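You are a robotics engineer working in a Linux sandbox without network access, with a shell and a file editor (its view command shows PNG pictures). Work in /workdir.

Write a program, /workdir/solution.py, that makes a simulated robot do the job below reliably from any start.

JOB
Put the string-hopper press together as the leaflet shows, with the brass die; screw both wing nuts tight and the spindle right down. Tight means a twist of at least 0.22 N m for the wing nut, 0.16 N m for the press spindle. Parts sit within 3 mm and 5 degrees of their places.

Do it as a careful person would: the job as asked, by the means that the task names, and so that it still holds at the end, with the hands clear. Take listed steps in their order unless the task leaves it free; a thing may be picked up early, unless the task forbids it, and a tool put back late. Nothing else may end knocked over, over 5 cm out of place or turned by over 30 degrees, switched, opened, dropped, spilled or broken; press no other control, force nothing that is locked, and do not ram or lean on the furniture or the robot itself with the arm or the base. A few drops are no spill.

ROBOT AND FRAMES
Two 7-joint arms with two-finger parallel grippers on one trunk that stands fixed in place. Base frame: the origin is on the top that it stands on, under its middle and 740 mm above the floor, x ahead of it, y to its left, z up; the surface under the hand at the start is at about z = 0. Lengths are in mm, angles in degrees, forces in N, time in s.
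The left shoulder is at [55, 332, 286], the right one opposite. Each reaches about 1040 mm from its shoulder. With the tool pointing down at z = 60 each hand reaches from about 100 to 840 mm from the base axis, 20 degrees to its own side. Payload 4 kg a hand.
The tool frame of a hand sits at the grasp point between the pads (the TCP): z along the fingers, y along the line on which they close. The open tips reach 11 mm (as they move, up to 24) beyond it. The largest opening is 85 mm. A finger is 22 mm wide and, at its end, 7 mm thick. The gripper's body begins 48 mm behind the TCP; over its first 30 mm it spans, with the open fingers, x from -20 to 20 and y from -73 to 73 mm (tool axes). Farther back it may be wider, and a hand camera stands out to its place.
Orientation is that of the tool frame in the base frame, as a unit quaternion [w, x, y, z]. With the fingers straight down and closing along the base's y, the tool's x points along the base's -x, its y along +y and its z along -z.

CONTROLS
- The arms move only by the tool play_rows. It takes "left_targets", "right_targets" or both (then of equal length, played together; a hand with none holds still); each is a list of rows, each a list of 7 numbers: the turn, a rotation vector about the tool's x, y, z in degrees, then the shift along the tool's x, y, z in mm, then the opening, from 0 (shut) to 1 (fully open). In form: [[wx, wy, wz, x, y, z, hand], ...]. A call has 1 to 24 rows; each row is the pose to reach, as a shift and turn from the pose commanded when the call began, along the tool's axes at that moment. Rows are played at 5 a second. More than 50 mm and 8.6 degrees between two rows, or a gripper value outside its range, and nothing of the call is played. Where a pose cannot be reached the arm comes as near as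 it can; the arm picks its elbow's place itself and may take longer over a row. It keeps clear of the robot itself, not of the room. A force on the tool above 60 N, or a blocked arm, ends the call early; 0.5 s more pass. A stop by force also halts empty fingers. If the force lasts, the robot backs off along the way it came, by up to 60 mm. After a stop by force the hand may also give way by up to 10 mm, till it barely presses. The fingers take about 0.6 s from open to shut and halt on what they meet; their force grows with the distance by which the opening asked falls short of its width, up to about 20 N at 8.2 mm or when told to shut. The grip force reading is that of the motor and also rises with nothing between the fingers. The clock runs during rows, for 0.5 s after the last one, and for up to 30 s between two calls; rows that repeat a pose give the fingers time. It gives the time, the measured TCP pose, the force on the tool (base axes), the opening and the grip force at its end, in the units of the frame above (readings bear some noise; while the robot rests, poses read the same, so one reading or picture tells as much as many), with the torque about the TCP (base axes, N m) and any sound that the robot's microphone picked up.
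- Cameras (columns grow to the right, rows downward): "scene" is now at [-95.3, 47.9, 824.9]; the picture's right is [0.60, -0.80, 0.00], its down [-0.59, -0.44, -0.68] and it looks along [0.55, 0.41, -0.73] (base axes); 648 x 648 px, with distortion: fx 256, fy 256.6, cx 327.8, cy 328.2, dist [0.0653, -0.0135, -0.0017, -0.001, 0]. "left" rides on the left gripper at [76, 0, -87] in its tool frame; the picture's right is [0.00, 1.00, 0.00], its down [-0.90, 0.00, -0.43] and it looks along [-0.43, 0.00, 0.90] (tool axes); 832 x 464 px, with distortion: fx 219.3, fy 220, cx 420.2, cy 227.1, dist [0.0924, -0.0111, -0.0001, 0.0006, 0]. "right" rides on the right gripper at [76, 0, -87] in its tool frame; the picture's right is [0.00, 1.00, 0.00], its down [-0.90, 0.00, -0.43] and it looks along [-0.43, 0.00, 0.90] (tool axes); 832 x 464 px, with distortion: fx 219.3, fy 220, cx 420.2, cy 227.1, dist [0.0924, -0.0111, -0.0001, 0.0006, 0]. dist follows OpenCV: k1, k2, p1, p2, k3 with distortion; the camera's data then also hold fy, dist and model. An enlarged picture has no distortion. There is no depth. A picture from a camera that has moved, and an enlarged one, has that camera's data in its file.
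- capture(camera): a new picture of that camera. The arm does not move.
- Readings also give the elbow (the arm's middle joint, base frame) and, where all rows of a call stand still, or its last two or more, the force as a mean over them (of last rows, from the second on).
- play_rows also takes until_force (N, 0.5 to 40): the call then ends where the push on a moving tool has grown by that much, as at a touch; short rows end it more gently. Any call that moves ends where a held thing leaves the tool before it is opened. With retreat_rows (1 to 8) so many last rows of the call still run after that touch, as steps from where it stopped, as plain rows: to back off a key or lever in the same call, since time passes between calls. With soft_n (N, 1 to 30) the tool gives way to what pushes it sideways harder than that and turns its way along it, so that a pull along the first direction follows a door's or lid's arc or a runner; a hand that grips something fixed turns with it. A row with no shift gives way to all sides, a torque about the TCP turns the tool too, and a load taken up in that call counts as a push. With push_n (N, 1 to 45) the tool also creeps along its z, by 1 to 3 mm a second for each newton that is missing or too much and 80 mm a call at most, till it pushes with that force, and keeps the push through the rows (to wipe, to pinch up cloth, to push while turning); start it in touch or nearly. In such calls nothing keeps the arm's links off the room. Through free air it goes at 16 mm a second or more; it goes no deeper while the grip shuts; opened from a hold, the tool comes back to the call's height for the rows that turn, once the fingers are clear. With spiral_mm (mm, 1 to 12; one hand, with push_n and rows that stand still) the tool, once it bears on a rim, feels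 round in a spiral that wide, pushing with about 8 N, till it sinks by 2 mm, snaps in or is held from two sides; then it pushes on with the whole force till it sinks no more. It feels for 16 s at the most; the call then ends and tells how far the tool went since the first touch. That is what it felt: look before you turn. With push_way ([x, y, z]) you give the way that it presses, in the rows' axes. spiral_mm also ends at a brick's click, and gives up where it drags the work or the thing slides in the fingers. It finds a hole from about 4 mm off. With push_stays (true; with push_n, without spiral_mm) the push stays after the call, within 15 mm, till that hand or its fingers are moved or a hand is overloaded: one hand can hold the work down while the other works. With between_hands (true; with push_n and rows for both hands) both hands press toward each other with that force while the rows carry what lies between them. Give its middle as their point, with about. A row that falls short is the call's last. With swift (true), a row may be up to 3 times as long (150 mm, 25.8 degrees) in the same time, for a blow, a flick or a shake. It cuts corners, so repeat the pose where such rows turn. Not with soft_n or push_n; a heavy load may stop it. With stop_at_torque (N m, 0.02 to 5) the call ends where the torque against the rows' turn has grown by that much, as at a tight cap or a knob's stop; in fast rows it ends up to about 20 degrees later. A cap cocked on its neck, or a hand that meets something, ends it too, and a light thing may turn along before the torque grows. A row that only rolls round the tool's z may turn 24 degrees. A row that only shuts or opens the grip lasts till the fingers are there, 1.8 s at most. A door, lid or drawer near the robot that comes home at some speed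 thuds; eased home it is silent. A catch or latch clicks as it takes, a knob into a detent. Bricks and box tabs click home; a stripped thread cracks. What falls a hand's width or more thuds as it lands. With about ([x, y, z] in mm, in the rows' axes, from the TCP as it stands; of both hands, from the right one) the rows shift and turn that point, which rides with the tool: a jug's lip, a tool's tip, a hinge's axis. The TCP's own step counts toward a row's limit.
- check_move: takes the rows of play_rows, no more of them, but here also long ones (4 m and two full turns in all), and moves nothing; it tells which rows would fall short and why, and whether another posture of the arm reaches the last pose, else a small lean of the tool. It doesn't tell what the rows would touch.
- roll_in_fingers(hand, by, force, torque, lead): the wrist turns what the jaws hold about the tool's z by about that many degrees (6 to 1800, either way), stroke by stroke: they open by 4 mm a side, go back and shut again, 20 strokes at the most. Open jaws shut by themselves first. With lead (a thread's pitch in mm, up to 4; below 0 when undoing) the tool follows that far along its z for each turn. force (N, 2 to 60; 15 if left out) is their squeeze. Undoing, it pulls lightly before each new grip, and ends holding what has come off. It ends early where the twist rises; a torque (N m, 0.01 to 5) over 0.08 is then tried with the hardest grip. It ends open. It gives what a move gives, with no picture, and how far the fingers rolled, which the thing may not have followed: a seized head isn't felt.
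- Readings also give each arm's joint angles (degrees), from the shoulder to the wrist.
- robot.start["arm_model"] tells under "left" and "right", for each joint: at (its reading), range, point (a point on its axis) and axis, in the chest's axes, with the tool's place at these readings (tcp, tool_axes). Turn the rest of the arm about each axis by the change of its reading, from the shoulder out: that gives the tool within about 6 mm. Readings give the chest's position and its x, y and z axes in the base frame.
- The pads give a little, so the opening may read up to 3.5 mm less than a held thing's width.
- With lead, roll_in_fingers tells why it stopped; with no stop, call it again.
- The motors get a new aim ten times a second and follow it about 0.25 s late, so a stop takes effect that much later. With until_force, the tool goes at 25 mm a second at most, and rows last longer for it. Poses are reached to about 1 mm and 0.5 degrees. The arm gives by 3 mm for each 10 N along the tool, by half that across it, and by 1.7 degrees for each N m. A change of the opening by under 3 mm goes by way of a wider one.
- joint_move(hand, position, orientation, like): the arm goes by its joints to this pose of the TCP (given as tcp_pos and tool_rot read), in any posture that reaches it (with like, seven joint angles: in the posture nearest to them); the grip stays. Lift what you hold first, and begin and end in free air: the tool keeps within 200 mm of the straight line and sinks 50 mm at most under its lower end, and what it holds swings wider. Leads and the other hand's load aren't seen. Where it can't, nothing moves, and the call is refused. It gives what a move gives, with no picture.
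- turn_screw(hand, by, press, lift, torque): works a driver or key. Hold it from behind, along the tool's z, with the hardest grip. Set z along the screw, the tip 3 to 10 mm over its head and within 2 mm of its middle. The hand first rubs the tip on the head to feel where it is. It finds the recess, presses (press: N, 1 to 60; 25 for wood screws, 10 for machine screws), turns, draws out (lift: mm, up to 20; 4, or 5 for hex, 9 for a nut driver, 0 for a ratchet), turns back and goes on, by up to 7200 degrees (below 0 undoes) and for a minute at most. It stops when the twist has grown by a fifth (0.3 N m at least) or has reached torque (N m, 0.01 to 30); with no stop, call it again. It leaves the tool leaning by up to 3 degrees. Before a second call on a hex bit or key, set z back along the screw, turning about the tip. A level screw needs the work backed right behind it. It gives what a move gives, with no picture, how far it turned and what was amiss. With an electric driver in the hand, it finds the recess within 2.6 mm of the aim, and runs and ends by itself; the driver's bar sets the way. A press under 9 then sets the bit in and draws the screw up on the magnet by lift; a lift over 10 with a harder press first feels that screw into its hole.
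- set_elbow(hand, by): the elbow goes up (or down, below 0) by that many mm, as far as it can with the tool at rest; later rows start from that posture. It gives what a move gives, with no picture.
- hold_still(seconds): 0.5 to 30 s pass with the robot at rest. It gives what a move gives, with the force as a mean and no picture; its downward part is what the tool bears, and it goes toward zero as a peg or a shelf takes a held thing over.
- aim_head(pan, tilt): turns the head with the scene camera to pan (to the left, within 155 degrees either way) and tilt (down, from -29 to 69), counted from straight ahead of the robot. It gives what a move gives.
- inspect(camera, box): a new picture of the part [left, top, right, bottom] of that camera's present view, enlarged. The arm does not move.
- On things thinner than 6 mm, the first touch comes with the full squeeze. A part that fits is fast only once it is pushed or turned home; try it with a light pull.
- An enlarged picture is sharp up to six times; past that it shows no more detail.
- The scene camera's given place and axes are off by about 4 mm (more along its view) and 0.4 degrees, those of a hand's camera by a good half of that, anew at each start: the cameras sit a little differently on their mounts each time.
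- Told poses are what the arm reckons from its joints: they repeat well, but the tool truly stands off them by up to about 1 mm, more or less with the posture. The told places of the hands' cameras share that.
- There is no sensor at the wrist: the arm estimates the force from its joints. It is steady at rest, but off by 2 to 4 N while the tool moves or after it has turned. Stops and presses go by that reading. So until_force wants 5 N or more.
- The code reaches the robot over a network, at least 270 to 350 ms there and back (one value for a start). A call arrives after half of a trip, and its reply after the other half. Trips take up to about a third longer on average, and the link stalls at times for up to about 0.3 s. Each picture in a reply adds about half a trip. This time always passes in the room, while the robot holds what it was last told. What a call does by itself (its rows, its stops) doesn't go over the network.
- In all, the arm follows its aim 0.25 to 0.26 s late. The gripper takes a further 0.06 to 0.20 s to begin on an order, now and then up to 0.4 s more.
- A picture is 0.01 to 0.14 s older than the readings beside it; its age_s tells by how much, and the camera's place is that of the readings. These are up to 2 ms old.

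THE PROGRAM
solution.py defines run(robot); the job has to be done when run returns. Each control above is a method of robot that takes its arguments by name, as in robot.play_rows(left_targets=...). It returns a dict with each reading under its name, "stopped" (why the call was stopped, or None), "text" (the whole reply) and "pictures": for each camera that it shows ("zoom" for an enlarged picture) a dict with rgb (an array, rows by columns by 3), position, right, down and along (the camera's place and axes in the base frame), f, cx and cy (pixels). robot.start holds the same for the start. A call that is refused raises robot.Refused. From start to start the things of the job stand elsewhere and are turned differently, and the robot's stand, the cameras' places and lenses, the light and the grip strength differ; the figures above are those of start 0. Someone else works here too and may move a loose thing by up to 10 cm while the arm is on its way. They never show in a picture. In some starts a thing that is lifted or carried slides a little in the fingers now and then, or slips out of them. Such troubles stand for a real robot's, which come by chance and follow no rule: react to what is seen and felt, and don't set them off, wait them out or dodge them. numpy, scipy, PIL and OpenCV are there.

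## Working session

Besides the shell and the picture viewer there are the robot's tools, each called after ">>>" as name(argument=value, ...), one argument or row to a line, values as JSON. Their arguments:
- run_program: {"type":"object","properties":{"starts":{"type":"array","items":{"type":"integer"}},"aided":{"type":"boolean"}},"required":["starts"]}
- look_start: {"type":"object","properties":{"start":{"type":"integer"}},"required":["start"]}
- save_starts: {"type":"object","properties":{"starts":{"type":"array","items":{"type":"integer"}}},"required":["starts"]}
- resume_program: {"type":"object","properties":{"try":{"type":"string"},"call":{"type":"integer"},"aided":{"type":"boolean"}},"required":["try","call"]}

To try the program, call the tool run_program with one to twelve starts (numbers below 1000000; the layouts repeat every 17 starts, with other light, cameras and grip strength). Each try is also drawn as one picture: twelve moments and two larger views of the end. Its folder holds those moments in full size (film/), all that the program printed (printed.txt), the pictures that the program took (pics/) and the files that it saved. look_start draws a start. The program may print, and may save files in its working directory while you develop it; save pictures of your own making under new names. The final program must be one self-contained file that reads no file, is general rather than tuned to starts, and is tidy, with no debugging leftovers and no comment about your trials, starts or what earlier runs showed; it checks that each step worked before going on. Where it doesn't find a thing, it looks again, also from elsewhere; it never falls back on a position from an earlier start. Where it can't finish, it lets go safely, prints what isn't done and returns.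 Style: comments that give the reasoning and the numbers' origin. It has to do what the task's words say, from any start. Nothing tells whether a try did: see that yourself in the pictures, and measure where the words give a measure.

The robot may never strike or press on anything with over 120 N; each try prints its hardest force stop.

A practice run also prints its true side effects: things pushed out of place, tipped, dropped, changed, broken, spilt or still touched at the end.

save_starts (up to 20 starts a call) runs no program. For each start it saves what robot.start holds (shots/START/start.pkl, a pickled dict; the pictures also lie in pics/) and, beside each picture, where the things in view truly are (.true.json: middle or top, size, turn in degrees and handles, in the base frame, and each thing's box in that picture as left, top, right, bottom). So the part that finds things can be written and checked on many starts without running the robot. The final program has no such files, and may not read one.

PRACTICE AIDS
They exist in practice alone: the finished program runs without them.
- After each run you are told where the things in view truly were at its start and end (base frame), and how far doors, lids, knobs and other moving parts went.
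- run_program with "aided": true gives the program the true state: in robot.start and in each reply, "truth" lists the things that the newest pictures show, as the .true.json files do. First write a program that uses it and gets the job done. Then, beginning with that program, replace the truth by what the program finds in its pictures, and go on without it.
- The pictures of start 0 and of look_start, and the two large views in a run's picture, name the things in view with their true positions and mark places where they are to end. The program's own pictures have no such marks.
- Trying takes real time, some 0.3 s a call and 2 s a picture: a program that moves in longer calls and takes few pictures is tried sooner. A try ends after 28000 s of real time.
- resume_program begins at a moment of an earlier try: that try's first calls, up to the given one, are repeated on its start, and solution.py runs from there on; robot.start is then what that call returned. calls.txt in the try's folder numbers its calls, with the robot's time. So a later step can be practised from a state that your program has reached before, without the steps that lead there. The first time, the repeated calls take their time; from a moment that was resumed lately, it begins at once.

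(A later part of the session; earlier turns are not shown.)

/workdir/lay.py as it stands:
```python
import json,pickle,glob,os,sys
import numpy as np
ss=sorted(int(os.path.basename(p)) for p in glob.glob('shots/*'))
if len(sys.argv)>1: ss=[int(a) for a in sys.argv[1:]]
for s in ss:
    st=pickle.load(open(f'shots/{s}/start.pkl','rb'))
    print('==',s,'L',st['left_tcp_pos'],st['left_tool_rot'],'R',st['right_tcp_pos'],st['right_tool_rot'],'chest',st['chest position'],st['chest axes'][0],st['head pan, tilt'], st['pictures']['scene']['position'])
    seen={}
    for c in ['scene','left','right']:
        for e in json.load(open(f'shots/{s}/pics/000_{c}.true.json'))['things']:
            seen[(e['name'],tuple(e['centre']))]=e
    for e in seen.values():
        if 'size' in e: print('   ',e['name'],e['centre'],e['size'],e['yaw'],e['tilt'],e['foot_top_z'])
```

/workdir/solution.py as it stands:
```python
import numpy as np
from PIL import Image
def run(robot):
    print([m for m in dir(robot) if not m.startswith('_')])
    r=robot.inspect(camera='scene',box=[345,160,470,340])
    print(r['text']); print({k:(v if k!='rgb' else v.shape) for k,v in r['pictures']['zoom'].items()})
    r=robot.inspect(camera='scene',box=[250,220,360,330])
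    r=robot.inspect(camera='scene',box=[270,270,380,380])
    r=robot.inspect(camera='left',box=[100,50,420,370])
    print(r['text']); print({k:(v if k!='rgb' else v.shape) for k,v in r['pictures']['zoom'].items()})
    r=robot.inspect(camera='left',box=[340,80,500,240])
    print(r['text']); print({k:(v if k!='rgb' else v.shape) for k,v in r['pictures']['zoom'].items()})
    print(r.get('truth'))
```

```bash
cd /workdir && python3 lay.py 17 19 21 38 26 28 45; python3 -c "
import pickle,glob
for p in sorted(glob.glob('shots/*/start.pkl')):
    s=pickle.load(open(p,'rb'))
    import numpy as np
    from scipy.spatial.transform import Rotation as R
    out=[]
    for h in ['left','right']:
        c=s['pictures'][h]; q=s[h+'_tool_rot']; M=R.from_quat(q[1:]+q[:1]).as_matrix()
        out+=[np.round(M.T@(c['position']-s[h+'_tcp_pos']),1), np.round(M.T@c['along'],3),c['f'],c['cx'],c['cy']]
    c=s['pictures']['scene']
    print(p,*out,c['f'],c['rgb'].shape)
"
```

```text
== 17 L [164.9, 653.6, 354.3] [0.0, 0.0, 1.0, 0.0] R [376.8, 5.1, 304.7] [0.001, 0.001, 1.0, 0.0] chest [-0.1, 0.0, 285.8] [1.0, -0.0002, 0.0] [52.2, 45.7] [-110.    64.5  826.9]
    press stand [366.0, 555.0, 97.0] [200.0, 140.0, 194.0] 59.0 0 [0.0, 194.0]
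    brass die [234.0, 669.0, 8.0] [58.0, 58.0, 16.0] -90.0 0 [0.0, 16.0]
    press barrel [324.0, 732.0, 28.0] [51.0, 51.0, 56.0] -16.0 0 [0.0, 56.0]
    wooden piston [420.0, 772.0, 36.0] [44.0, 44.0, 72.0] -31.0 0 [0.0, 72.0]
    press bridge [458.0, 406.0, 11.0] [172.0, 26.0, 22.0] -146.0 0 [0.0, 22.0]
    wing nut [105.0, 493.0, 12.0] [42.0, 19.0, 25.0] 120.0 0 [0.0, 25.0]
    wing nut [197.0, 391.0, 12.0] [42.0, 19.0, 25.0] 101.0 0 [0.0, 25.0]
    press spindle [293.0, 274.0, 13.0] [90.0, 24.0, 90.0] 10.0 96 [-4.0, 30.0]
    leaflet [218.0, -91.0, 133.0] [420.0, 193.0, 265.0] -135.0 0 [0.0, 265.0]
    leaflet [557.0, 259.0, 133.0] [420.0, 193.0, 265.0] -132.0 0 [0.0, 265.0]
    spindle holder [347.0, 303.0, 26.0] [70.0, 70.0, 52.0] -120.0 0 [0.0, 52.0]
== 19 L [402.8, 480.6, 310.6] [0.0, 0.0, 1.0, 0.0] R [375.4, 17.1, 276.5] [0.0, 0.0, 1.0, -0.001] chest [-0.1, 0.2, 285.8] [1.0, -0.0002, 0.0] [44.3, 47.4] [-102.5   56.   824.6]
    press stand [407.0, 489.0, 97.0] [200.0, 140.0, 194.0] -83.0 0 [0.0, 194.0]
    brass die [438.0, 776.0, 8.0] [58.0, 58.0, 16.0] 157.0 0 [0.0, 16.0]
    press barrel [509.0, 703.0, 28.0] [51.0, 51.0, 56.0] 13.0 0 [0.0, 56.0]
    wooden piston [538.0, 612.0, 36.0] [44.0, 44.0, 72.0] -102.0 0 [0.0, 72.0]
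    press bridge [498.0, 356.0, 11.0] [172.0, 26.0, 22.0] 47.0 0 [0.0, 22.0]
    wing nut [192.0, 515.0, 12.0] [42.0, 19.0, 25.0] 9.0 0 [0.0, 25.0]
    wing nut [241.0, 436.0, 12.0] [42.0, 19.0, 25.0] 157.0 0 [0.0, 25.0]
    press spindle [295.0, 198.0, 13.0] [90.0, 24.0, 90.0] 69.0 96 [-4.0, 30.0]
    leaflet [252.0, -122.0, 133.0] [420.0, 193.0, 265.0] -136.0 0 [0.0, 265.0]
    spindle holder [318.0, 325.0, 26.0] [70.0, 70.0, 52.0] -135.0 0 [0.0, 52.0]
    leaflet [615.0, 216.0, 133.0] [420.0, 193.0, 265.0] -136.0 0 [0.0, 265.0]
    star die [626.0, 548.0, 8.0] [58.0, 58.0, 16.0] 45.0 0 [0.0, 16.0]
== 21 L [457.6, -43.2, 372.0] [0.0, 0.0, 1.0, 0.0] R [434.6, -614.8, 272.0] [0.0, 0.001, 1.0, 0.0] chest [-0.1, 0.3, 285.8] [1.0, 0.0, 0.0] [-26.3, 67.6] [-108.2  -25.6  799.9]
    press stand [235.0, -215.0, 97.0] [200.0, 140.0, 194.0] 89.0 0 [0.0, 194.0]
    brass die [370.0, -481.0, 8.0] [58.0, 58.0, 16.0] 74.0 0 [0.0, 16.0]
    press barrel [388.0, -172.0, 28.0] [51.0, 51.0, 56.0] -55.0 0 [0.0, 56.0]
    press bridge [81.0, -189.0, 11.0] [172.0, 26.0, 22.0] -124.0 0 [0.0, 22.0]
    wing nut [398.0, -54.0, 12.0] [42.0, 19.0, 25.0] 22.0 0 [0.0, 25.0]
    wing nut [328.0, -32.0, 12.0] [42.0, 19.0, 25.0] 178.0 0 [0.0, 25.0]
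    press spindle [253.0, 18.0, 12.0] [90.0, 24.0, 90.0] 158.0 91 [-3.0, 28.0]
    oil cup [368.0, -569.0, 14.0] [49.0, 36.0, 28.0] 65.0 0 [0.0, 28.0]
    oil cup [369.0, -659.0, 14.0] [49.0, 36.0, 28.0] 100.0 0 [0.0, 28.0]
    oil cup [290.0, -653.0, 14.0] [49.0, 36.0, 28.0] 90.0 0 [0.0, 28.0]
    oil cup [282.0, -564.0, 14.0] [49.0, 36.0, 28.0] 120.0 0 [0.0, 28.0]
    oil cup [212.0, -649.0, 14.0] [49.0, 36.0, 28.0] 75.0 0 [0.0, 28.0]
    lamp foot [255.0, -800.0, 115.0] [128.0, 128.0, 230.0] 90.0 0 [0.0, 230.0]
    small bead [125.0, -680.0, 7.0] [25.0, 25.0, 14.0] 90.0 0 [0.0, 14.0]
== 38 L [456.7, -58.7, 371.0] [0.0, 0.0, 1.0, 0.0] R [380.5, -480.2, 352.5] [0.0, 0.0, 1.0, 0.0] chest [-0.1, -0.0, 285.8] [1.0, -0.0002, 0.0] [-26.0, 64.1] [-104.   -27.3  803.6]
    press stand [235.0, -215.0, 97.0] [200.0, 140.0, 194.0] 89.0 0 [0.0, 194.0]
    brass die [370.0, -481.0, 8.0] [58.0, 58.0, 16.0] 74.0 0 [0.0, 16.0]
    press barrel [388.0, -172.0, 28.0] [51.0, 51.0, 56.0] -55.0 0 [0.0, 56.0]
    wooden piston [183.0, -510.0, 36.0] [44.0, 44.0, 72.0] 76.0 0 [0.0, 72.0]
    press bridge [81.0, -189.0, 11.0] [172.0, 26.0, 22.0] -124.0 0 [0.0, 22.0]
    wing nut [398.0, -54.0, 12.0] [42.0, 19.0, 25.0] 22.0 0 [0.0, 25.0]
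    wing nut [328.0, -32.0, 12.0] [42.0, 19.0, 25.0] 178.0 0 [0.0, 25.0]
    press spindle [253.0, 18.0, 12.0] [90.0, 24.0, 90.0] 158.0 91 [-3.0, 28.0]
    oil cup [368.0, -569.0, 14.0] [49.0, 36.0, 28.0] 65.0 0 [0.0, 28.0]
    oil cup [282.0, -564.0, 14.0] [49.0, 36.0, 28.0] 120.0 0 [0.0, 28.0]
    oil cup [369.0, -659.0, 14.0] [49.0, 36.0, 28.0] 100.0 0 [0.0, 28.0]
    oil cup [290.0, -654.0, 14.0] [49.0, 36.0, 28.0] 90.0 0 [0.0, 28.0]
    lotus knob [185.0, -575.0, 27.0] [29.0, 29.0, 53.0] -90.0 0 [0.0, 53.0]
    oil cup [212.0, -649.0, 14.0] [49.0, 36.0, 28.0] 75.0 0 [0.0, 28.0]
== 26 L [456.2, -57.9, 372.2] [0.0, 0.0, 1.0, 0.0] R [484.1, -528.3, 333.3] [0.0, 0.001, 1.0, -0.001] chest [0.1, 0.0, 285.8] [1.0, -0.0002, 0.0] [-49.6, 61.5] [-117.6  -49.9  806.6]
    press stand [197.0, -400.0, 97.0] [200.0, 140.0, 194.0] 85.0 0 [0.0, 194.0]
    press barrel [272.0, -569.0, 28.0] [51.0, 51.0, 56.0] 174.0 0 [0.0, 56.0]
    wooden piston [65.0, -681.0, 36.0] [44.0, 44.0, 72.0] 67.0 0 [0.0, 72.0]
    press bridge [319.0, -300.0, 11.0] [172.0, 26.0, 22.0] -89.0 0 [0.0, 22.0]
    wing nut [356.0, -117.0, 12.0] [42.0, 19.0, 25.0] 117.0 0 [0.0, 25.0]
    wing nut [249.0, -210.0, 12.0] [42.0, 19.0, 25.0] 28.0 0 [0.0, 25.0]
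    press spindle [72.0, -116.0, 13.0] [90.0, 24.0, 90.0] 174.0 96 [-4.0, 30.0]
    oil cup [318.0, -719.0, 14.0] [49.0, 36.0, 28.0] 65.0 0 [0.0, 28.0]
    oil cup [232.0, -714.0, 14.0] [49.0, 36.0, 28.0] 120.0 0 [0.0, 28.0]
== 28 L [207.3, 781.5, 293.5] [0.0, 0.001, 1.0, 0.0] R [369.3, 71.6, 361.0] [0.0, 0.0, 1.0, 0.0] chest [-0.1, -0.0, 285.9] [1.0, -0.0002, 0.0] [46.3, 44.6] [-102.9   59.7  828.6]
    press stand [398.0, 497.0, 97.0] [200.0, 140.0, 194.0] 59.0 0 [0.0, 194.0]
    brass die [335.0, 708.0, 8.0] [58.0, 58.0, 16.0] 60.0 0 [0.0, 16.0]
    press barrel [430.0, 744.0, 28.0] [51.0, 51.0, 56.0] 134.0 0 [0.0, 56.0]
    wooden piston [255.0, 638.0, 36.0] [44.0, 44.0, 72.0] -110.0 0 [0.0, 72.0]
    press bridge [463.0, 370.0, 11.0] [172.0, 26.0, 22.0] 41.0 0 [0.0, 22.0]
    wing nut [225.0, 556.0, 12.0] [42.0, 19.0, 25.0] -143.0 0 [0.0, 25.0]
    wing nut [185.0, 433.0, 12.0] [42.0, 19.0, 25.0] 24.0 0 [0.0, 25.0]
    press spindle [247.0, 411.0, 35.0] [90.0, 24.0, 90.0] 52.0 45 [-6.0, 76.0]
    leaflet [218.0, -91.0, 133.0] [420.0, 193.0, 265.0] -135.0 0 [0.0, 265.0]
    oil cup [496.0, 874.0, 14.0] [49.0, 36.0, 28.0] -160.0 0 [0.0, 28.0]
    leaflet [608.0, 310.0, 133.0] [420.0, 193.0, 265.0] -134.0 0 [0.0, 265.0]
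    oil cup [554.0, 810.0, 14.0] [49.0, 36.0, 28.0] -105.0 0 [0.0, 28.0]
== 45 L [205.2, 780.4, 280.2] [0.0, 0.0, 1.0, 0.0] R [370.8, 63.2, 352.8] [0.001, 0.0, 1.0, 0.001] chest [-0.0, 0.1, 285.8] [1.0, -0.0002, 0.0] [47.9, 50.6] [-108.2   57.3  820.1]
    press stand [398.0, 497.0, 97.0] [200.0, 140.0, 194.0] 59.0 0 [0.0, 194.0]
    brass die [335.0, 708.0, 8.0] [58.0, 58.0, 16.0] 60.0 0 [0.0, 16.0]
    press barrel [430.0, 744.0, 28.0] [51.0, 51.0, 56.0] 134.0 0 [0.0, 56.0]
    wooden piston [255.0, 638.0, 36.0] [44.0, 44.0, 72.0] -110.0 0 [0.0, 72.0]
    press bridge [463.0, 370.0, 11.0] [172.0, 26.0, 22.0] 41.0 0 [0.0, 22.0]
    wing nut [225.0, 556.0, 12.0] [42.0, 19.0, 25.0] -143.0 0 [0.0, 25.0]
    wing nut [185.0, 433.0, 12.0] [42.0, 19.0, 25.0] 24.0 0 [0.0, 25.0]
    press spindle [247.0, 411.0, 35.0] [90.0, 24.0, 90.0] 52.0 45 [-6.0, 76.0]
    leaflet [218.0, -91.0, 133.0] [420.0, 193.0, 265.0] -135.0 0 [0.0, 265.0]
    oil cup [496.0, 874.0, 14.0] [49.0, 36.0, 28.0] -160.0 0 [0.0, 28.0]
    leaflet [608.0, 310.0, 133.0] [420.0, 193.0, 265.0] -134.0 0 [0.0, 265.0]
    oil cup [554.0, 810.0, 14.0] [49.0, 36.0, 28.0] -105.0 0 [0.0, 28.0]
shots/0/start.pkl [ 75.9  -0.4 -86.9] [-0.43   0.     0.903] 219.3 420.2 227.1 [ 76.6   0.4 -86.7] [-0.43  -0.001  0.903] 219.3 420.2 227.1 256.0 (648, 648, 3)
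shots/10/start.pkl [ 75.2   0.  -86.9] [-0.433  0.002  0.901] 219.3 420.2 227.1 [ 74.9  -0.6 -86.6] [-0.433  0.003  0.901] 219.3 420.2 227.1 287.8 (648, 648, 3)
shots/11/start.pkl [ 76.4   0.1 -86.8] [-0.429  0.002  0.903] 219.3 420.2 227.1 [ 76.2   1.1 -86.6] [-0.429  0.001  0.903] 219.3 420.2 227.1 270.5 (648, 648, 3)
shots/12/start.pkl [ 74.7  -0.2 -86.8] [-0.431 -0.001  0.902] 219.3 420.2 227.1 [ 74.9  -1.2 -86.5] [-0.431 -0.001  0.902] 219.3 420.2 227.1 239.5 (648, 648, 3)
shots/13/start.pkl [ 76.4   0.5 -87.2] [-0.429 -0.001  0.903] 219.3 420.2 227.1 [ 74.8   1.3 -86.4] [-0.429 -0.001  0.903] 219.3 420.2 227.1 319.1 (648, 648, 3)
shots/15/start.pkl [ 76.5  -0.5 -87.2] [-0.43  -0.001  0.903] 219.3 420.2 227.1 [ 76.6   1.2 -86.8] [-0.429 -0.002  0.903] 219.3 420.2 227.1 235.3 (648, 648, 3)
shots/17/start.pkl [ 75.8  -1.  -86.8] [-0.43   0.001  0.903] 219.3 420.2 227.1 [ 77.1  -0.8 -86.5] [-0.428  0.     0.904] 219.3 420.2 227.1 234.0 (648, 648, 3)
shots/19/start.pkl [ 76.4  -0.6 -86.8] [-0.43   0.     0.903] 219.3 420.2 227.1 [ 76.6   0.8 -86.5] [-0.43   0.001  0.903] 219.3 420.2 227.1 267.3 (648, 648, 3)
shots/2/start.pkl [ 75.9  -0.9 -87.1] [-0.429  0.002  0.903] 219.3 420.2 227.1 [ 77.   -0.1 -86.7] [-0.431  0.     0.903] 219.3 420.2 227.1 310.8 (648, 648, 3)
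shots/21/start.pkl [ 75.1  -0.7 -87.1] [-0.431  0.     0.902] 219.3 420.2 227.1 [ 76.8  -0.9 -86.5] [-0.431  0.     0.902] 219.3 420.2 227.1 309.4 (648, 648, 3)
shots/26/start.pkl [ 76.1   0.8 -87. ] [-0.43  -0.     0.903] 219.3 420.2 227.1 [ 74.7   1.5 -86.6] [-0.43  -0.     0.903] 219.3 420.2 227.1 263.9 (648, 648, 3)
shots/28/start.pkl [ 75.6  -1.1 -86.9] [-0.431  0.002  0.902] 219.3 420.2 227.1 [ 76.8  -0.9 -86.6] [-0.431  0.     0.902] 219.3 420.2 227.1 277.6 (648, 648, 3)
shots/3/start.pkl [ 75.3  -0.6 -86.6] [-0.43   0.001  0.903] 219.3 420.2 227.1 [ 76.3  -1.3 -86.6] [-0.429  0.001  0.903] 219.3 420.2 227.1 282.4 (648, 648, 3)
shots/38/start.pkl [ 75.6  -0.7 -87.4] [-0.429  0.001  0.903] 219.3 420.2 227.1 [ 76.   -0.8 -86.9] [-0.429  0.001  0.903] 219.3 420.2 227.1 239.1 (648, 648, 3)
shots/4/start.pkl [ 75.2   0.2 -86.8] [-0.432 -0.     0.902] 219.3 420.2 227.1 [ 75.1  -1.  -86.7] [-0.431 -0.001  0.902] 219.3 420.2 227.1 268.0 (648, 648, 3)
shots/45/start.pkl [ 76.1   0.5 -86.9] [-0.43  -0.     0.903] 219.3 420.2 227.1 [ 74.9   1.3 -86.7] [-0.428 -0.001  0.903] 219.3 420.2 227.1 277.0 (648, 648, 3)
shots/5/start.pkl [ 75.6   0.8 -86.7] [-0.432  0.     0.902] 219.3 420.2 227.1 [ 74.4   0.3 -86.8] [-0.432  0.001  0.902] 219.3 420.2 227.1 273.4 (648, 648, 3)
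shots/6/start.pkl [ 75.1   0.4 -86.8] [-0.429 -0.     0.903] 219.3 420.2 227.1 [ 75.2  -1.1 -86.6] [-0.429  0.     0.903] 219.3 420.2 227.1 284.8 (648, 648, 3)
shots/8/start.pkl [ 75.5  -0.4 -86.9] [-0.43   0.     0.903] 219.3 420.2 227.1 [ 76.2  -1.1 -86.8] [-0.43   0.001  0.903] 219.3 420.2 227.1 278.6 (648, 648, 3)
shots/9/start.pkl [ 76.2   0.5 -86.9] [-0.431 -0.002  0.903] 219.3 420.2 227.1 [ 74.7   1.1 -86.6] [-0.431 -0.001  0.902] 219.3 420.2 227.1 277.6 (648, 648, 3)
```

```bash
mkdir -p /workdir/dev && cd /workdir/dev && cat > xlib.py <<'E'
import numpy as np, pickle, cv2
from scipy.spatial.transform import Rotation as Rot
np.set_printoptions(precision=2,suppress=True,linewidth=200)
def q2m(q): return Rot.from_quat([q[1],q[2],q[3],q[0]]).as_matrix()
def m2q(M):
    q=Rot.from_matrix(M).as_quat(); return [float(q[3]),float(q[0]),float(q[1]),float(q[2])]
def rv(v): return Rot.from_rotvec(np.radians(np.asarray(v,float))).as_matrix()
def rotvec(M): return np.degrees(Rot.from_matrix(M).as_rotvec())
def down(yaw,pitch=0): return rv([0,0,yaw])@np.diag([-1.,1,-1])@rv([0,pitch,0])
class Hand:
    def __init__(s,robot,side):
        s.r=robot; s.side=side; s.take(robot.start); s.sync(); s.open=min(1,s.width/85)
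    def take(s,r):
        s.last=r; h=s.side
        s.p=np.array(r[h+'_tcp_pos']); s.R=q2m(r[h+'_tool_rot']); s.f=np.array(r[h+'_ft_force']); s.t=np.array(r[h+'_torque']); s.width=r[h+'_width']; s.q=np.array(r[h+'_joint angles']); s.gf=r[h+'_gripper_force']
        return r
    def sync(s): s.cp=s.p.copy(); s.cR=s.R.copy()
    def show(s,tag=''):
        extra=[l for l in s.last['text'].split('\n') if not l.startswith(('left_','right_','time','chest','head'))]
        print(tag,'t',s.last.get('time'),'p',s.p,'dp',s.p-s.cp,'dR',rotvec(s.R@s.cR.T),'F',s.f,'T',s.t,'w',s.width,s.gf,'q',s.q,'stop',s.last['stopped'],extra)
    def play(s,poses,**kw):
        rows=[[*map(float,rotvec(s.cR.T@R)),*map(float,s.cR.T@(p-s.cp)),float(o)] for p,R,o in poses]
        r=s.take(s.r.play_rows(**{s.side+'_targets':rows},**kw))
        s.open=poses[-1][2]
        if r['stopped'] or kw.get('push_n') or kw.get('soft_n'): s.sync()
        else: s.cp,s.cR=np.array(poses[-1][0],float),poses[-1][1]
        return r
    def go(s,p=None,R=None,o=None,v=40,w=8,hold=0,**kw):
        p=s.cp if p is None else np.array(p,float); R=s.cR if R is None else R; o=s.open if o is None else o
        d=rotvec(s.cR.T@R); n=int(max(1,np.ceil(np.linalg.norm(p-s.cp)/v),np.ceil(np.linalg.norm(d)/w)))
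        poses=[(s.cp+(p-s.cp)*i/n,s.cR@rv(d*i/n),o) for i in range(1,n+1)]
        poses+=[poses[-1]]*hold
        for i in range(0,len(poses),22):
            r=s.play(poses[i:i+22],**kw)
            if r['stopped']: break
        return r
    def grip(s,mm): return s.go(o=mm/85,hold=1)
def project(c,P):
    P=np.atleast_2d(np.asarray(P,float))-c['position']
    z=P@c['along']; x=P@c['right']/z; y=P@c['down']/z
    if 'dist' in c:
        k1,k2,p1,p2,k3=c['dist']; r2=x*x+y*y; k=1+k1*r2+k2*r2*r2
        x,y=x*k+2*p1*x*y+p2*(r2+2*x*x),y*k+p1*(r2+2*y*y)+2*p2*x*y
    return np.c_[c['f']*x+c['cx'],c.get('fy',c['f'])*y+c['cy']]
def handcam(h):
    st=h.r.start if 'cam0' not in h.__dict__ else None
    c=dict(f=219.3,fy=220.,cx=420.2,cy=227.1,dist=[0.0924,-0.0111,-0.0001,0.0006,0])
    c.update(position=h.p+h.R@[76,0,-87],right=h.R@[0,1,0],down=h.R@[-0.903,0,-0.43],along=h.R@[-0.43,0,0.903])
    return c
def zoom(h,P,rad,cam=None,name=None):
    c=cam or handcam(h); P=np.asarray(P,float)
    uv=project(c,P)[0]; r=rad*c['f']/((P-c['position'])@c['along'])
    r=h.r.inspect(camera=name or h.side,box=[int(uv[0]-r),int(uv[1]-r),int(uv[0]+r),int(uv[1]+r)])
    return r
def truth(r,name): return [t for t in r['truth'] if t['name']==name]
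E
cat > x1.py <<'E'
def run(robot):
    L=Hand(robot,'left'); R=Hand(robot,'right')
    T=robot.start
    R.go([420,-200,380]); R.show('R')
    print(R.last['text'], R.last['pictures'].keys())
    L.go([480,350,330],down(-46,-10)); L.show('L')
    zoom(L,[615,216,133],170)
    c=np.array([615,216,133.]); u=np.array([np.cos(np.radians(-136)),np.sin(np.radians(-136)),0]); v=np.array([0.695*0.45,-0.72*0.45,0.88])
    for a,b in [(-100,60),(100,60),(-100,-20),(100,-20),(-100,-100),(100,-100)]:
        zoom(L,c+a*u+b*v,60)
    for name in ['press stand','brass die','press barrel','wooden piston','press bridge','wing nut','press spindle']:
        t=truth(T,name)[0]; P=np.array(t['centre'])
        L.go([P[0]-40,P[1]+(40 if name=='press spindle' else 0),260],down(0,0)); L.show(name)
        zoom(L,P,max(t['size'])*.65)
E
cat xlib.py x1.py > ../solution.py
```

```text
(no output)
```

>>> run_program(
  starts=[2],
  aided=true,
)

```text
start 2: the program ran to its end; ended at 28 s after 23 calls; force stops 0; side effects: none; picture: runs/004_start2/film.png
truly, at the start (base frame, mm): press stand middle [407.0, 489.0, 97.0], turned -83.0 degrees; brass die middle [438.0, 776.0, 8.0], turned 157.0 degrees; press barrel middle [509.0, 703.0, 28.0], turned 13.0 degrees; wooden piston middle [538.0, 612.0, 36.0], turned -102.0 degrees; press bridge middle [498.0, 356.0, 11.0], turned 47.0 degrees; wing nut middle [192.0, 515.0, 12.0], turned 9.0 degrees; wing nut middle [241.0, 436.0, 12.0], turned 157.0 degrees; press spindle middle [295.0, 198.0, 13.0], turned 69.0 degrees; leaflet middle [252.0, -124.0, 133.0], turned -135.0 degrees; leaflet middle [615.0, 216.0, 133.0], turned -136.0 degrees; brown mailer left lid wing middle [184.0, 137.0, 2.0], turned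 to 0.0 degrees (shut 90.0, open 0.0); brown mailer tuck flap middle [166.0, 4.0, 2.0], turned to -0.0 degrees (shut 90.0, open 0.0); spindle holder middle [318.0, 325.0, 26.0], turned -135.0 degrees; brown mailer lid middle [108.0, 62.0, 2.0], turned to -0.0 degrees (shut 90.0, open 0.0); brown mailer left back ear middle [129.0, 206.0, 2.0], turned to 0.0 degrees (shut 90.0, open 0.0); star die middle [626.0, 548.0, 8.0], turned 45.0 degrees
truly, at the end (base frame, mm): press stand middle [407.0, 489.0, 97.0], turned -83.0 degrees; brass die middle [438.0, 776.0, 8.0], turned 157.0 degrees; press barrel middle [509.0, 703.0, 28.0], turned 13.0 degrees; wooden piston middle [538.0, 612.0, 36.0], turned -102.0 degrees; press bridge middle [498.0, 356.0, 11.0], turned 47.0 degrees; wing nut middle [192.0, 515.0, 12.0], turned 9.0 degrees; wing nut middle [241.0, 436.0, 12.0], turned 157.0 degrees; press spindle middle [295.0, 198.0, 13.0], turned 69.0 degrees; spindle holder middle [318.0, 325.0, 26.0], turned -135.0 degrees; brown mailer left lid wing middle [184.0, 137.0, 2.0], turned to 0.0 degrees (shut 90.0, open 0.0); brown mailer left back ear middle [129.0, 206.0, 2.0], turned to 0.0 degrees (shut 90.0, open 0.0); brown mailer left inner wall middle [123.0, 321.0, 2.0], turned to 0.0 degrees (shut 90.0, open 0.0); brown mailer left wall top middle [99.0, 297.0, 2.0], turned to 0.0 degrees (shut 90.0, open 0.0); brown mailer left outer wall middle [75.0, 273.0, 2.0], turned to -0.0 degrees (shut 90.0, open 0.0); brown mailer lid middle [108.0, 62.0, 2.0], turned to -0.0 degrees (shut 90.0, open 0.0); brown mailer back wall middle [48.0, 122.0, 2.0], turned to -0.0 degrees (shut 90.0, open 0.0)
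truly, parts that move: brown mailer left lid wing turns from 90 (shut) to 0 (open) degrees: 0 at the start, 0 to 0 on the way, 0 at the end; brown mailer tuck flap turns from 90 (shut) to 0 (open) degrees: -0 at the start, -0 to -0 on the way, -0 at the end; brown mailer lid turns from 90 (shut) to 0 (open) degrees: -0 at the start, -0 to -0 on the way, -0 at the end; brown mailer left back ear turns from 90 (shut) to 0 (open) degrees: 0 at the start, 0 to 0 on the way, 0 at the end; brown mailer left inner wall turns from 90 (shut) to 0 (open) degrees: 0 at the start, 0 to 0 on the way, 0 at the end; brown mailer left wall top turns from 90 (shut) to 0 (open) degrees: 0 at the start, 0 to 0 on the way, 0 at the end; brown mailer left front ear turns from 90 (shut) to 0 (open) degrees: -0 at the start, -0 to -0 on the way, -0 at the end; brown mailer left outer wall turns from 90 (shut) to 0 (open) degrees: -0 at the start, -0 to -0 on the way, -0 at the end
ght_torque: [-0.34, 0.29, -0.17]
right_width: 85.1
right_gripper_force: 0.0
right_joint angles: [38.4, 9.3, 23.3, 83.3, -3.9, 88.2, 164.5]
right_elbow: [119.2, -291.0, 701.1]
right joints allow a turn about the tool's z of: [360.0, -10.0]
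chest position: [-0.1, 0.0, 285.8]
chest axes: [[1.0, -0.0001, 0.0], [0.0001, 1.0, 0.0], [0.0, 0.0, 1.0]]
head pan, tilt: [32.6, 57.6] dict_keys([])
L t 4.5 p [479.5 349.8 330.4] dp [-0.5 -0.2  0.4] dR [ 0.08  0.11 -0.34] F [ 0.8  1.1 -1.1] T [-0.11  0.08 -0.07] w 85.1 0.1 q [   3.9   10.8   15.6   91.3  -11.7   73.3 -119.5] stop None ["left joints allow a turn about the tool's z of: [300.0, -60.0]"]
press stand t 10.4 p [368.1 488.5 261. ] dp [ 1.1 -0.5  1. ] dR [-0.    0.11 -0.11] F [-0.6  1.4 -0.6] T [-0.12 -0.01  0.06] w 85.1 0.1 q [  -3.2    8.5   28.   107.1   -4.3   65.5 -147.1] stop None ["left joints allow a turn about the tool's z of: [330.0, -30.0]"]
brass die t 13.5 p [398.3 775.9 259.6] dp [ 0.3 -0.1 -0.4] dR [-0.11  0.11 -0.11] F [-0.3 -0.2  0.6] T [0.08 0.05 0.05] w 85.1 0.1 q [ -37.2   38.4   31.9   64.3  -19.3   82.3 -114. ] stop None ["left joints allow a turn about the tool's z of: [320.0, -70.0]"]
press barrel t 16.1 p [468.4 703.5 260.4] dp [-0.6  0.5  0.4] dR [ 0.    0.11 -0.11] F [-0.1  1.1 -0.4] T [-0.08 -0.02  0.05] w 85.1 0.0 q [ -26.4   37.4   32.    66.   -18.9   81.6 -124.2] stop None ["left joints allow a turn about the tool's z of: [340.0, -60.0]"]
wooden piston t 17.9 p [497.4 612.2 260.5] dp [-0.6  0.2  0.5] dR [ 0.23  0.11 -0.11] F [ 0.8  0.5 -0.3] T [-0.12  0.28  0.04] w 85.1 0.1 q [ -15.4   32.5   30.8   74.2  -16.1   77.6 -134.3] stop None ["left joints allow a turn about the tool's z of: [360.0, -70.0]"]
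press bridge t 21.3 p [457.8 356.8 260. ] dp [-0.2  0.8  0. ] dR [ 0.    0.23 -0.11] F [ 0.1  1.  -0.1] T [-0.07  0.07  0.01] w 85.1 0.0 q [  18.3   15.9   28.9   98.6   -8.2   67.8 -167. ] stop None ["left joints allow a turn about the tool's z of: [360.0, -10.0]"]
wing nut t 24.4 p [151.2 515.5 259.7] dp [-0.8  0.5 -0.3] dR [-0.34 -0.23 -0.23] F [ 0.6  0.5 -0.7] T [0.1  0.04 0.14] w 85.1 0.1 q [   1.5  -20.9   47.4  126.4   16.    68.9 -141.7] stop None ["left joints allow a turn about the tool's z of: [210.0, -50.0]"]
press spindle t 27.4 p [255.4 238.9 259.8] dp [ 0.4  0.9 -0.2] dR [ 0.34  0.23 -0.  ] F [-0.8  1.   0.1] T [-0.17 -0.07  0.09] w 85.1 0.0 q [ -51.5  -19.6  -54.8  122.8  -16.6   69.8 -175.7] stop None ["left joints allow a turn about the tool's z of: [360.0, -70.0]"]
```

```bash
cd /workdir && ls runs/004_start2/pics; head -30 runs/004_start2/printed.txt | cut -c1-400; cat > dev/mont.py <<'E'
import sys,glob,os
from PIL import Image,ImageDraw
def mont(files,out,cols=3,w=None):
    ims=[Image.open(f).convert('RGB') for f in files]
    w=w or min(832,1980//cols)
    ims=[i.resize((w,int(i.height*w/i.width)),Image.LANCZOS) for i in ims]
    h=max(i.height for i in ims)
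    W=Image.new('RGB',(w*cols,h*((len(ims)+cols-1)//cols)))
    for k,(i,f) in enumerate(zip(ims,files)):
        ImageDraw.Draw(i).text((3,3),'/'.join(f.split('/')[-3:]),fill=(255,255,0))
        W.paste(i,(w*(k%cols),h*(k//cols)))
    W.save(out)
if __name__=='__main__':
    a=sys.argv[2].split('x')
    mont(sys.argv[3:],sys.argv[1],int(a[0]),int(a[1]) if len(a)>1 else None)
E
python3 dev/mont.py pics/m1.png 2 $(ls runs/004_start2/pics/*zoom.png | head -7); python3 dev/mont.py pics/m2.png 2 $(ls runs/004_start2/pics/*zoom.png | tail -7)
```

```text
000_left.json
000_left.png
000_right.json
000_right.png
000_scene.json
000_scene.png
003_zoom.json
003_zoom.png
004_zoom.json
004_zoom.png
006_zoom.json
006_zoom.png
007_zoom.json
007_zoom.png
008_zoom.json
008_zoom.png
009_zoom.json
009_zoom.png
010_zoom.json
010_zoom.png
013_zoom.json
013_zoom.png
015_zoom.json
015_zoom.png
018_zoom.json
018_zoom.png
020_zoom.json
020_zoom.png
023_zoom.json
023_zoom.png
025_zoom.json
025_zoom.png
028_zoom.json
028_zoom.png
R t 2.5 p [ 419.7 -200.5  380.7] dp [-0.3 -0.5  0.7] dR [ 0.23 -0.   -0.11] F [0.8 0.8 1.3] T [-0.34  0.29 -0.17] w 85.1 0.0 q [ 38.4   9.3  23.3  83.3  -3.9  88.2 164.5] stop None ["right joints allow a turn about the tool's z of: [360.0, -10.0]"]
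time: 2.5
left_tcp_pos: [428.5, 460.4, 369.2]
left_tool_rot: [0.001, -0.001, 1.0, -0.001]
left_ft_force: [-0.2, 1.8, -0.3]
left_torque: [-0.29, -0.05, 0.16]
left_width: 85.1
left_gripper_force: 0.0
left_joint angles: [1.0, 10.6, 26.1, 84.0, -4.8, 86.4, -155.1]
left_elbow: [141.0, 335.1, 699.1]
right_tcp_pos: [419.7, -200.5, 380.7]
right_tool_rot: [-0.001, 0.002, 1.0, 0.002]
right_ft_force: [0.8, 0.8, 1.3]
right_torque: [-0.34, 0.29, -0.17]
right_width: 85.1
right_gripper_force: 0.0
right_joint angles: [38.4, 9.3, 23.3, 83.3, -3.9, 88.2, 164.5]
right_elbow: [119.2, -291.0, 701.1]
right joints allow a turn about the tool's z of: [360.0, -10.0]
chest position: [-0.1, 0.0, 285.8]
chest axes: [[1.0, -0.0001, 0.0], [0.0001, 1.0, 0.0], [0.0, 0.0, 1.0]]
head pan, tilt: [32.6, 57.6] dict_keys([])
L t 4.5 p [479.5 349.8 330.4] dp [-0.5 -0.2  0.4] dR [ 0.08  0.11 -0.34] F [ 0.8  1.1 -1.1] T [-0.11  0.08 -0.07] w 85.1 0.1 q [   3.9   10.8   15.6   91.3  -11.7   73.3 -119.5] stop None ["left joints allow a turn about the tool's z of: [300.0, -60.0]"]
press stand t 10.4 p [368.1 488.5 261. ] dp [ 1.1 -0.5  1. ] dR [-0.    0.11 -0.11] F [-0.6  1.4 -0.6] T [-0.12 -0.01  0.06] w 85.1 0.1 q [  -3.2    8.5   28.   107.1   -4.3   65.5 -147.1] stop None ["left joints allow a turn about the tool's z of: [330.0, -30.0]"]
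brass die t 13.5 p [398.3 775.9 259.6] dp [ 0.3 -0.1 -0.4] dR [-0.11  0.11 -0.11] F [-0.3 -0.2  0.6] T [0.08 0.05 0.05] w 85.1 0.1 q [ -37.2   38.4   31.9   64.3  -19.3   82.3 -114. ] stop None ["left joints allow a turn about the tool's z of: [320.0, -70.0]"]
press barrel t 16.1 p [468.4 703.5 260.4] dp [-0.6  0.5  0.4] dR [ 0.    0.11 -0.11] F [-0.1  1.1 -0.4] T [-0.08 -0.02  0.05] w 85.1 0.0 q [ -26.4   37.4   32.    66.   -18.9   81.6 -124.2] stop None ["left joints allow a turn about the tool's z of: [340.0, -60.0]"]
wooden piston t 17.9 p [497.4 612.2 260.5] dp [-0.6  0.2  0.5] dR [ 0.23  0.11 -0.11] F [ 0.8  0.5 -0.3] T [-0.12  0.28  0.04] w 85.1 0.1 q [ -15.4   32.5   30.8   74.2  -16.1   77.6 -134.3] stop None ["left joints allow a turn about the tool's z of: [360.0, -70.0]"]
press bridge t 21.3 p [457.8 356.8 260. ] dp [-0.2  0.8  0. ] dR [ 0.    0.23 -0.11] F [ 0.1  1.  -0.1] T [-0.07  0.07  0.01] w 85.1 0.0 q [  18.3   15.9   28.9   98.6   -8.2   67.8 -167. ] stop None ["left joints allow a turn about the tool's z of: [360.0, -10.0]"]
wing nut t 24.4 p [151.2 515.5 259.7] dp [-0.8  0.5 -0.3] dR [-0.34 -0.23 -0.23] F [ 0.6  0.5 -0.7] T [0.1  0.04 0.14] w 85.1 0.1 q [   1.5  -20.9   47.4  126.4   16.    68.9 -141.7] stop None ["left joints allow a turn about the tool's z of: [210.0, -50.0]"]
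press spindle t 27.4 p [255.4 238.9 259.8] dp [ 0.4  0.9 -0.2] dR [ 0.34  0.23 -0.  ] F [-0.8  1.   0.1] T [-0.17 -0.07  0.09] w 85.1 0.0 q [ -51.5  -19.6  -54.8  122.8  -16.6   69.8 -175.7] stop None ["left joints allow a turn about the tool's z of: [360.0, -70.0]"]
```

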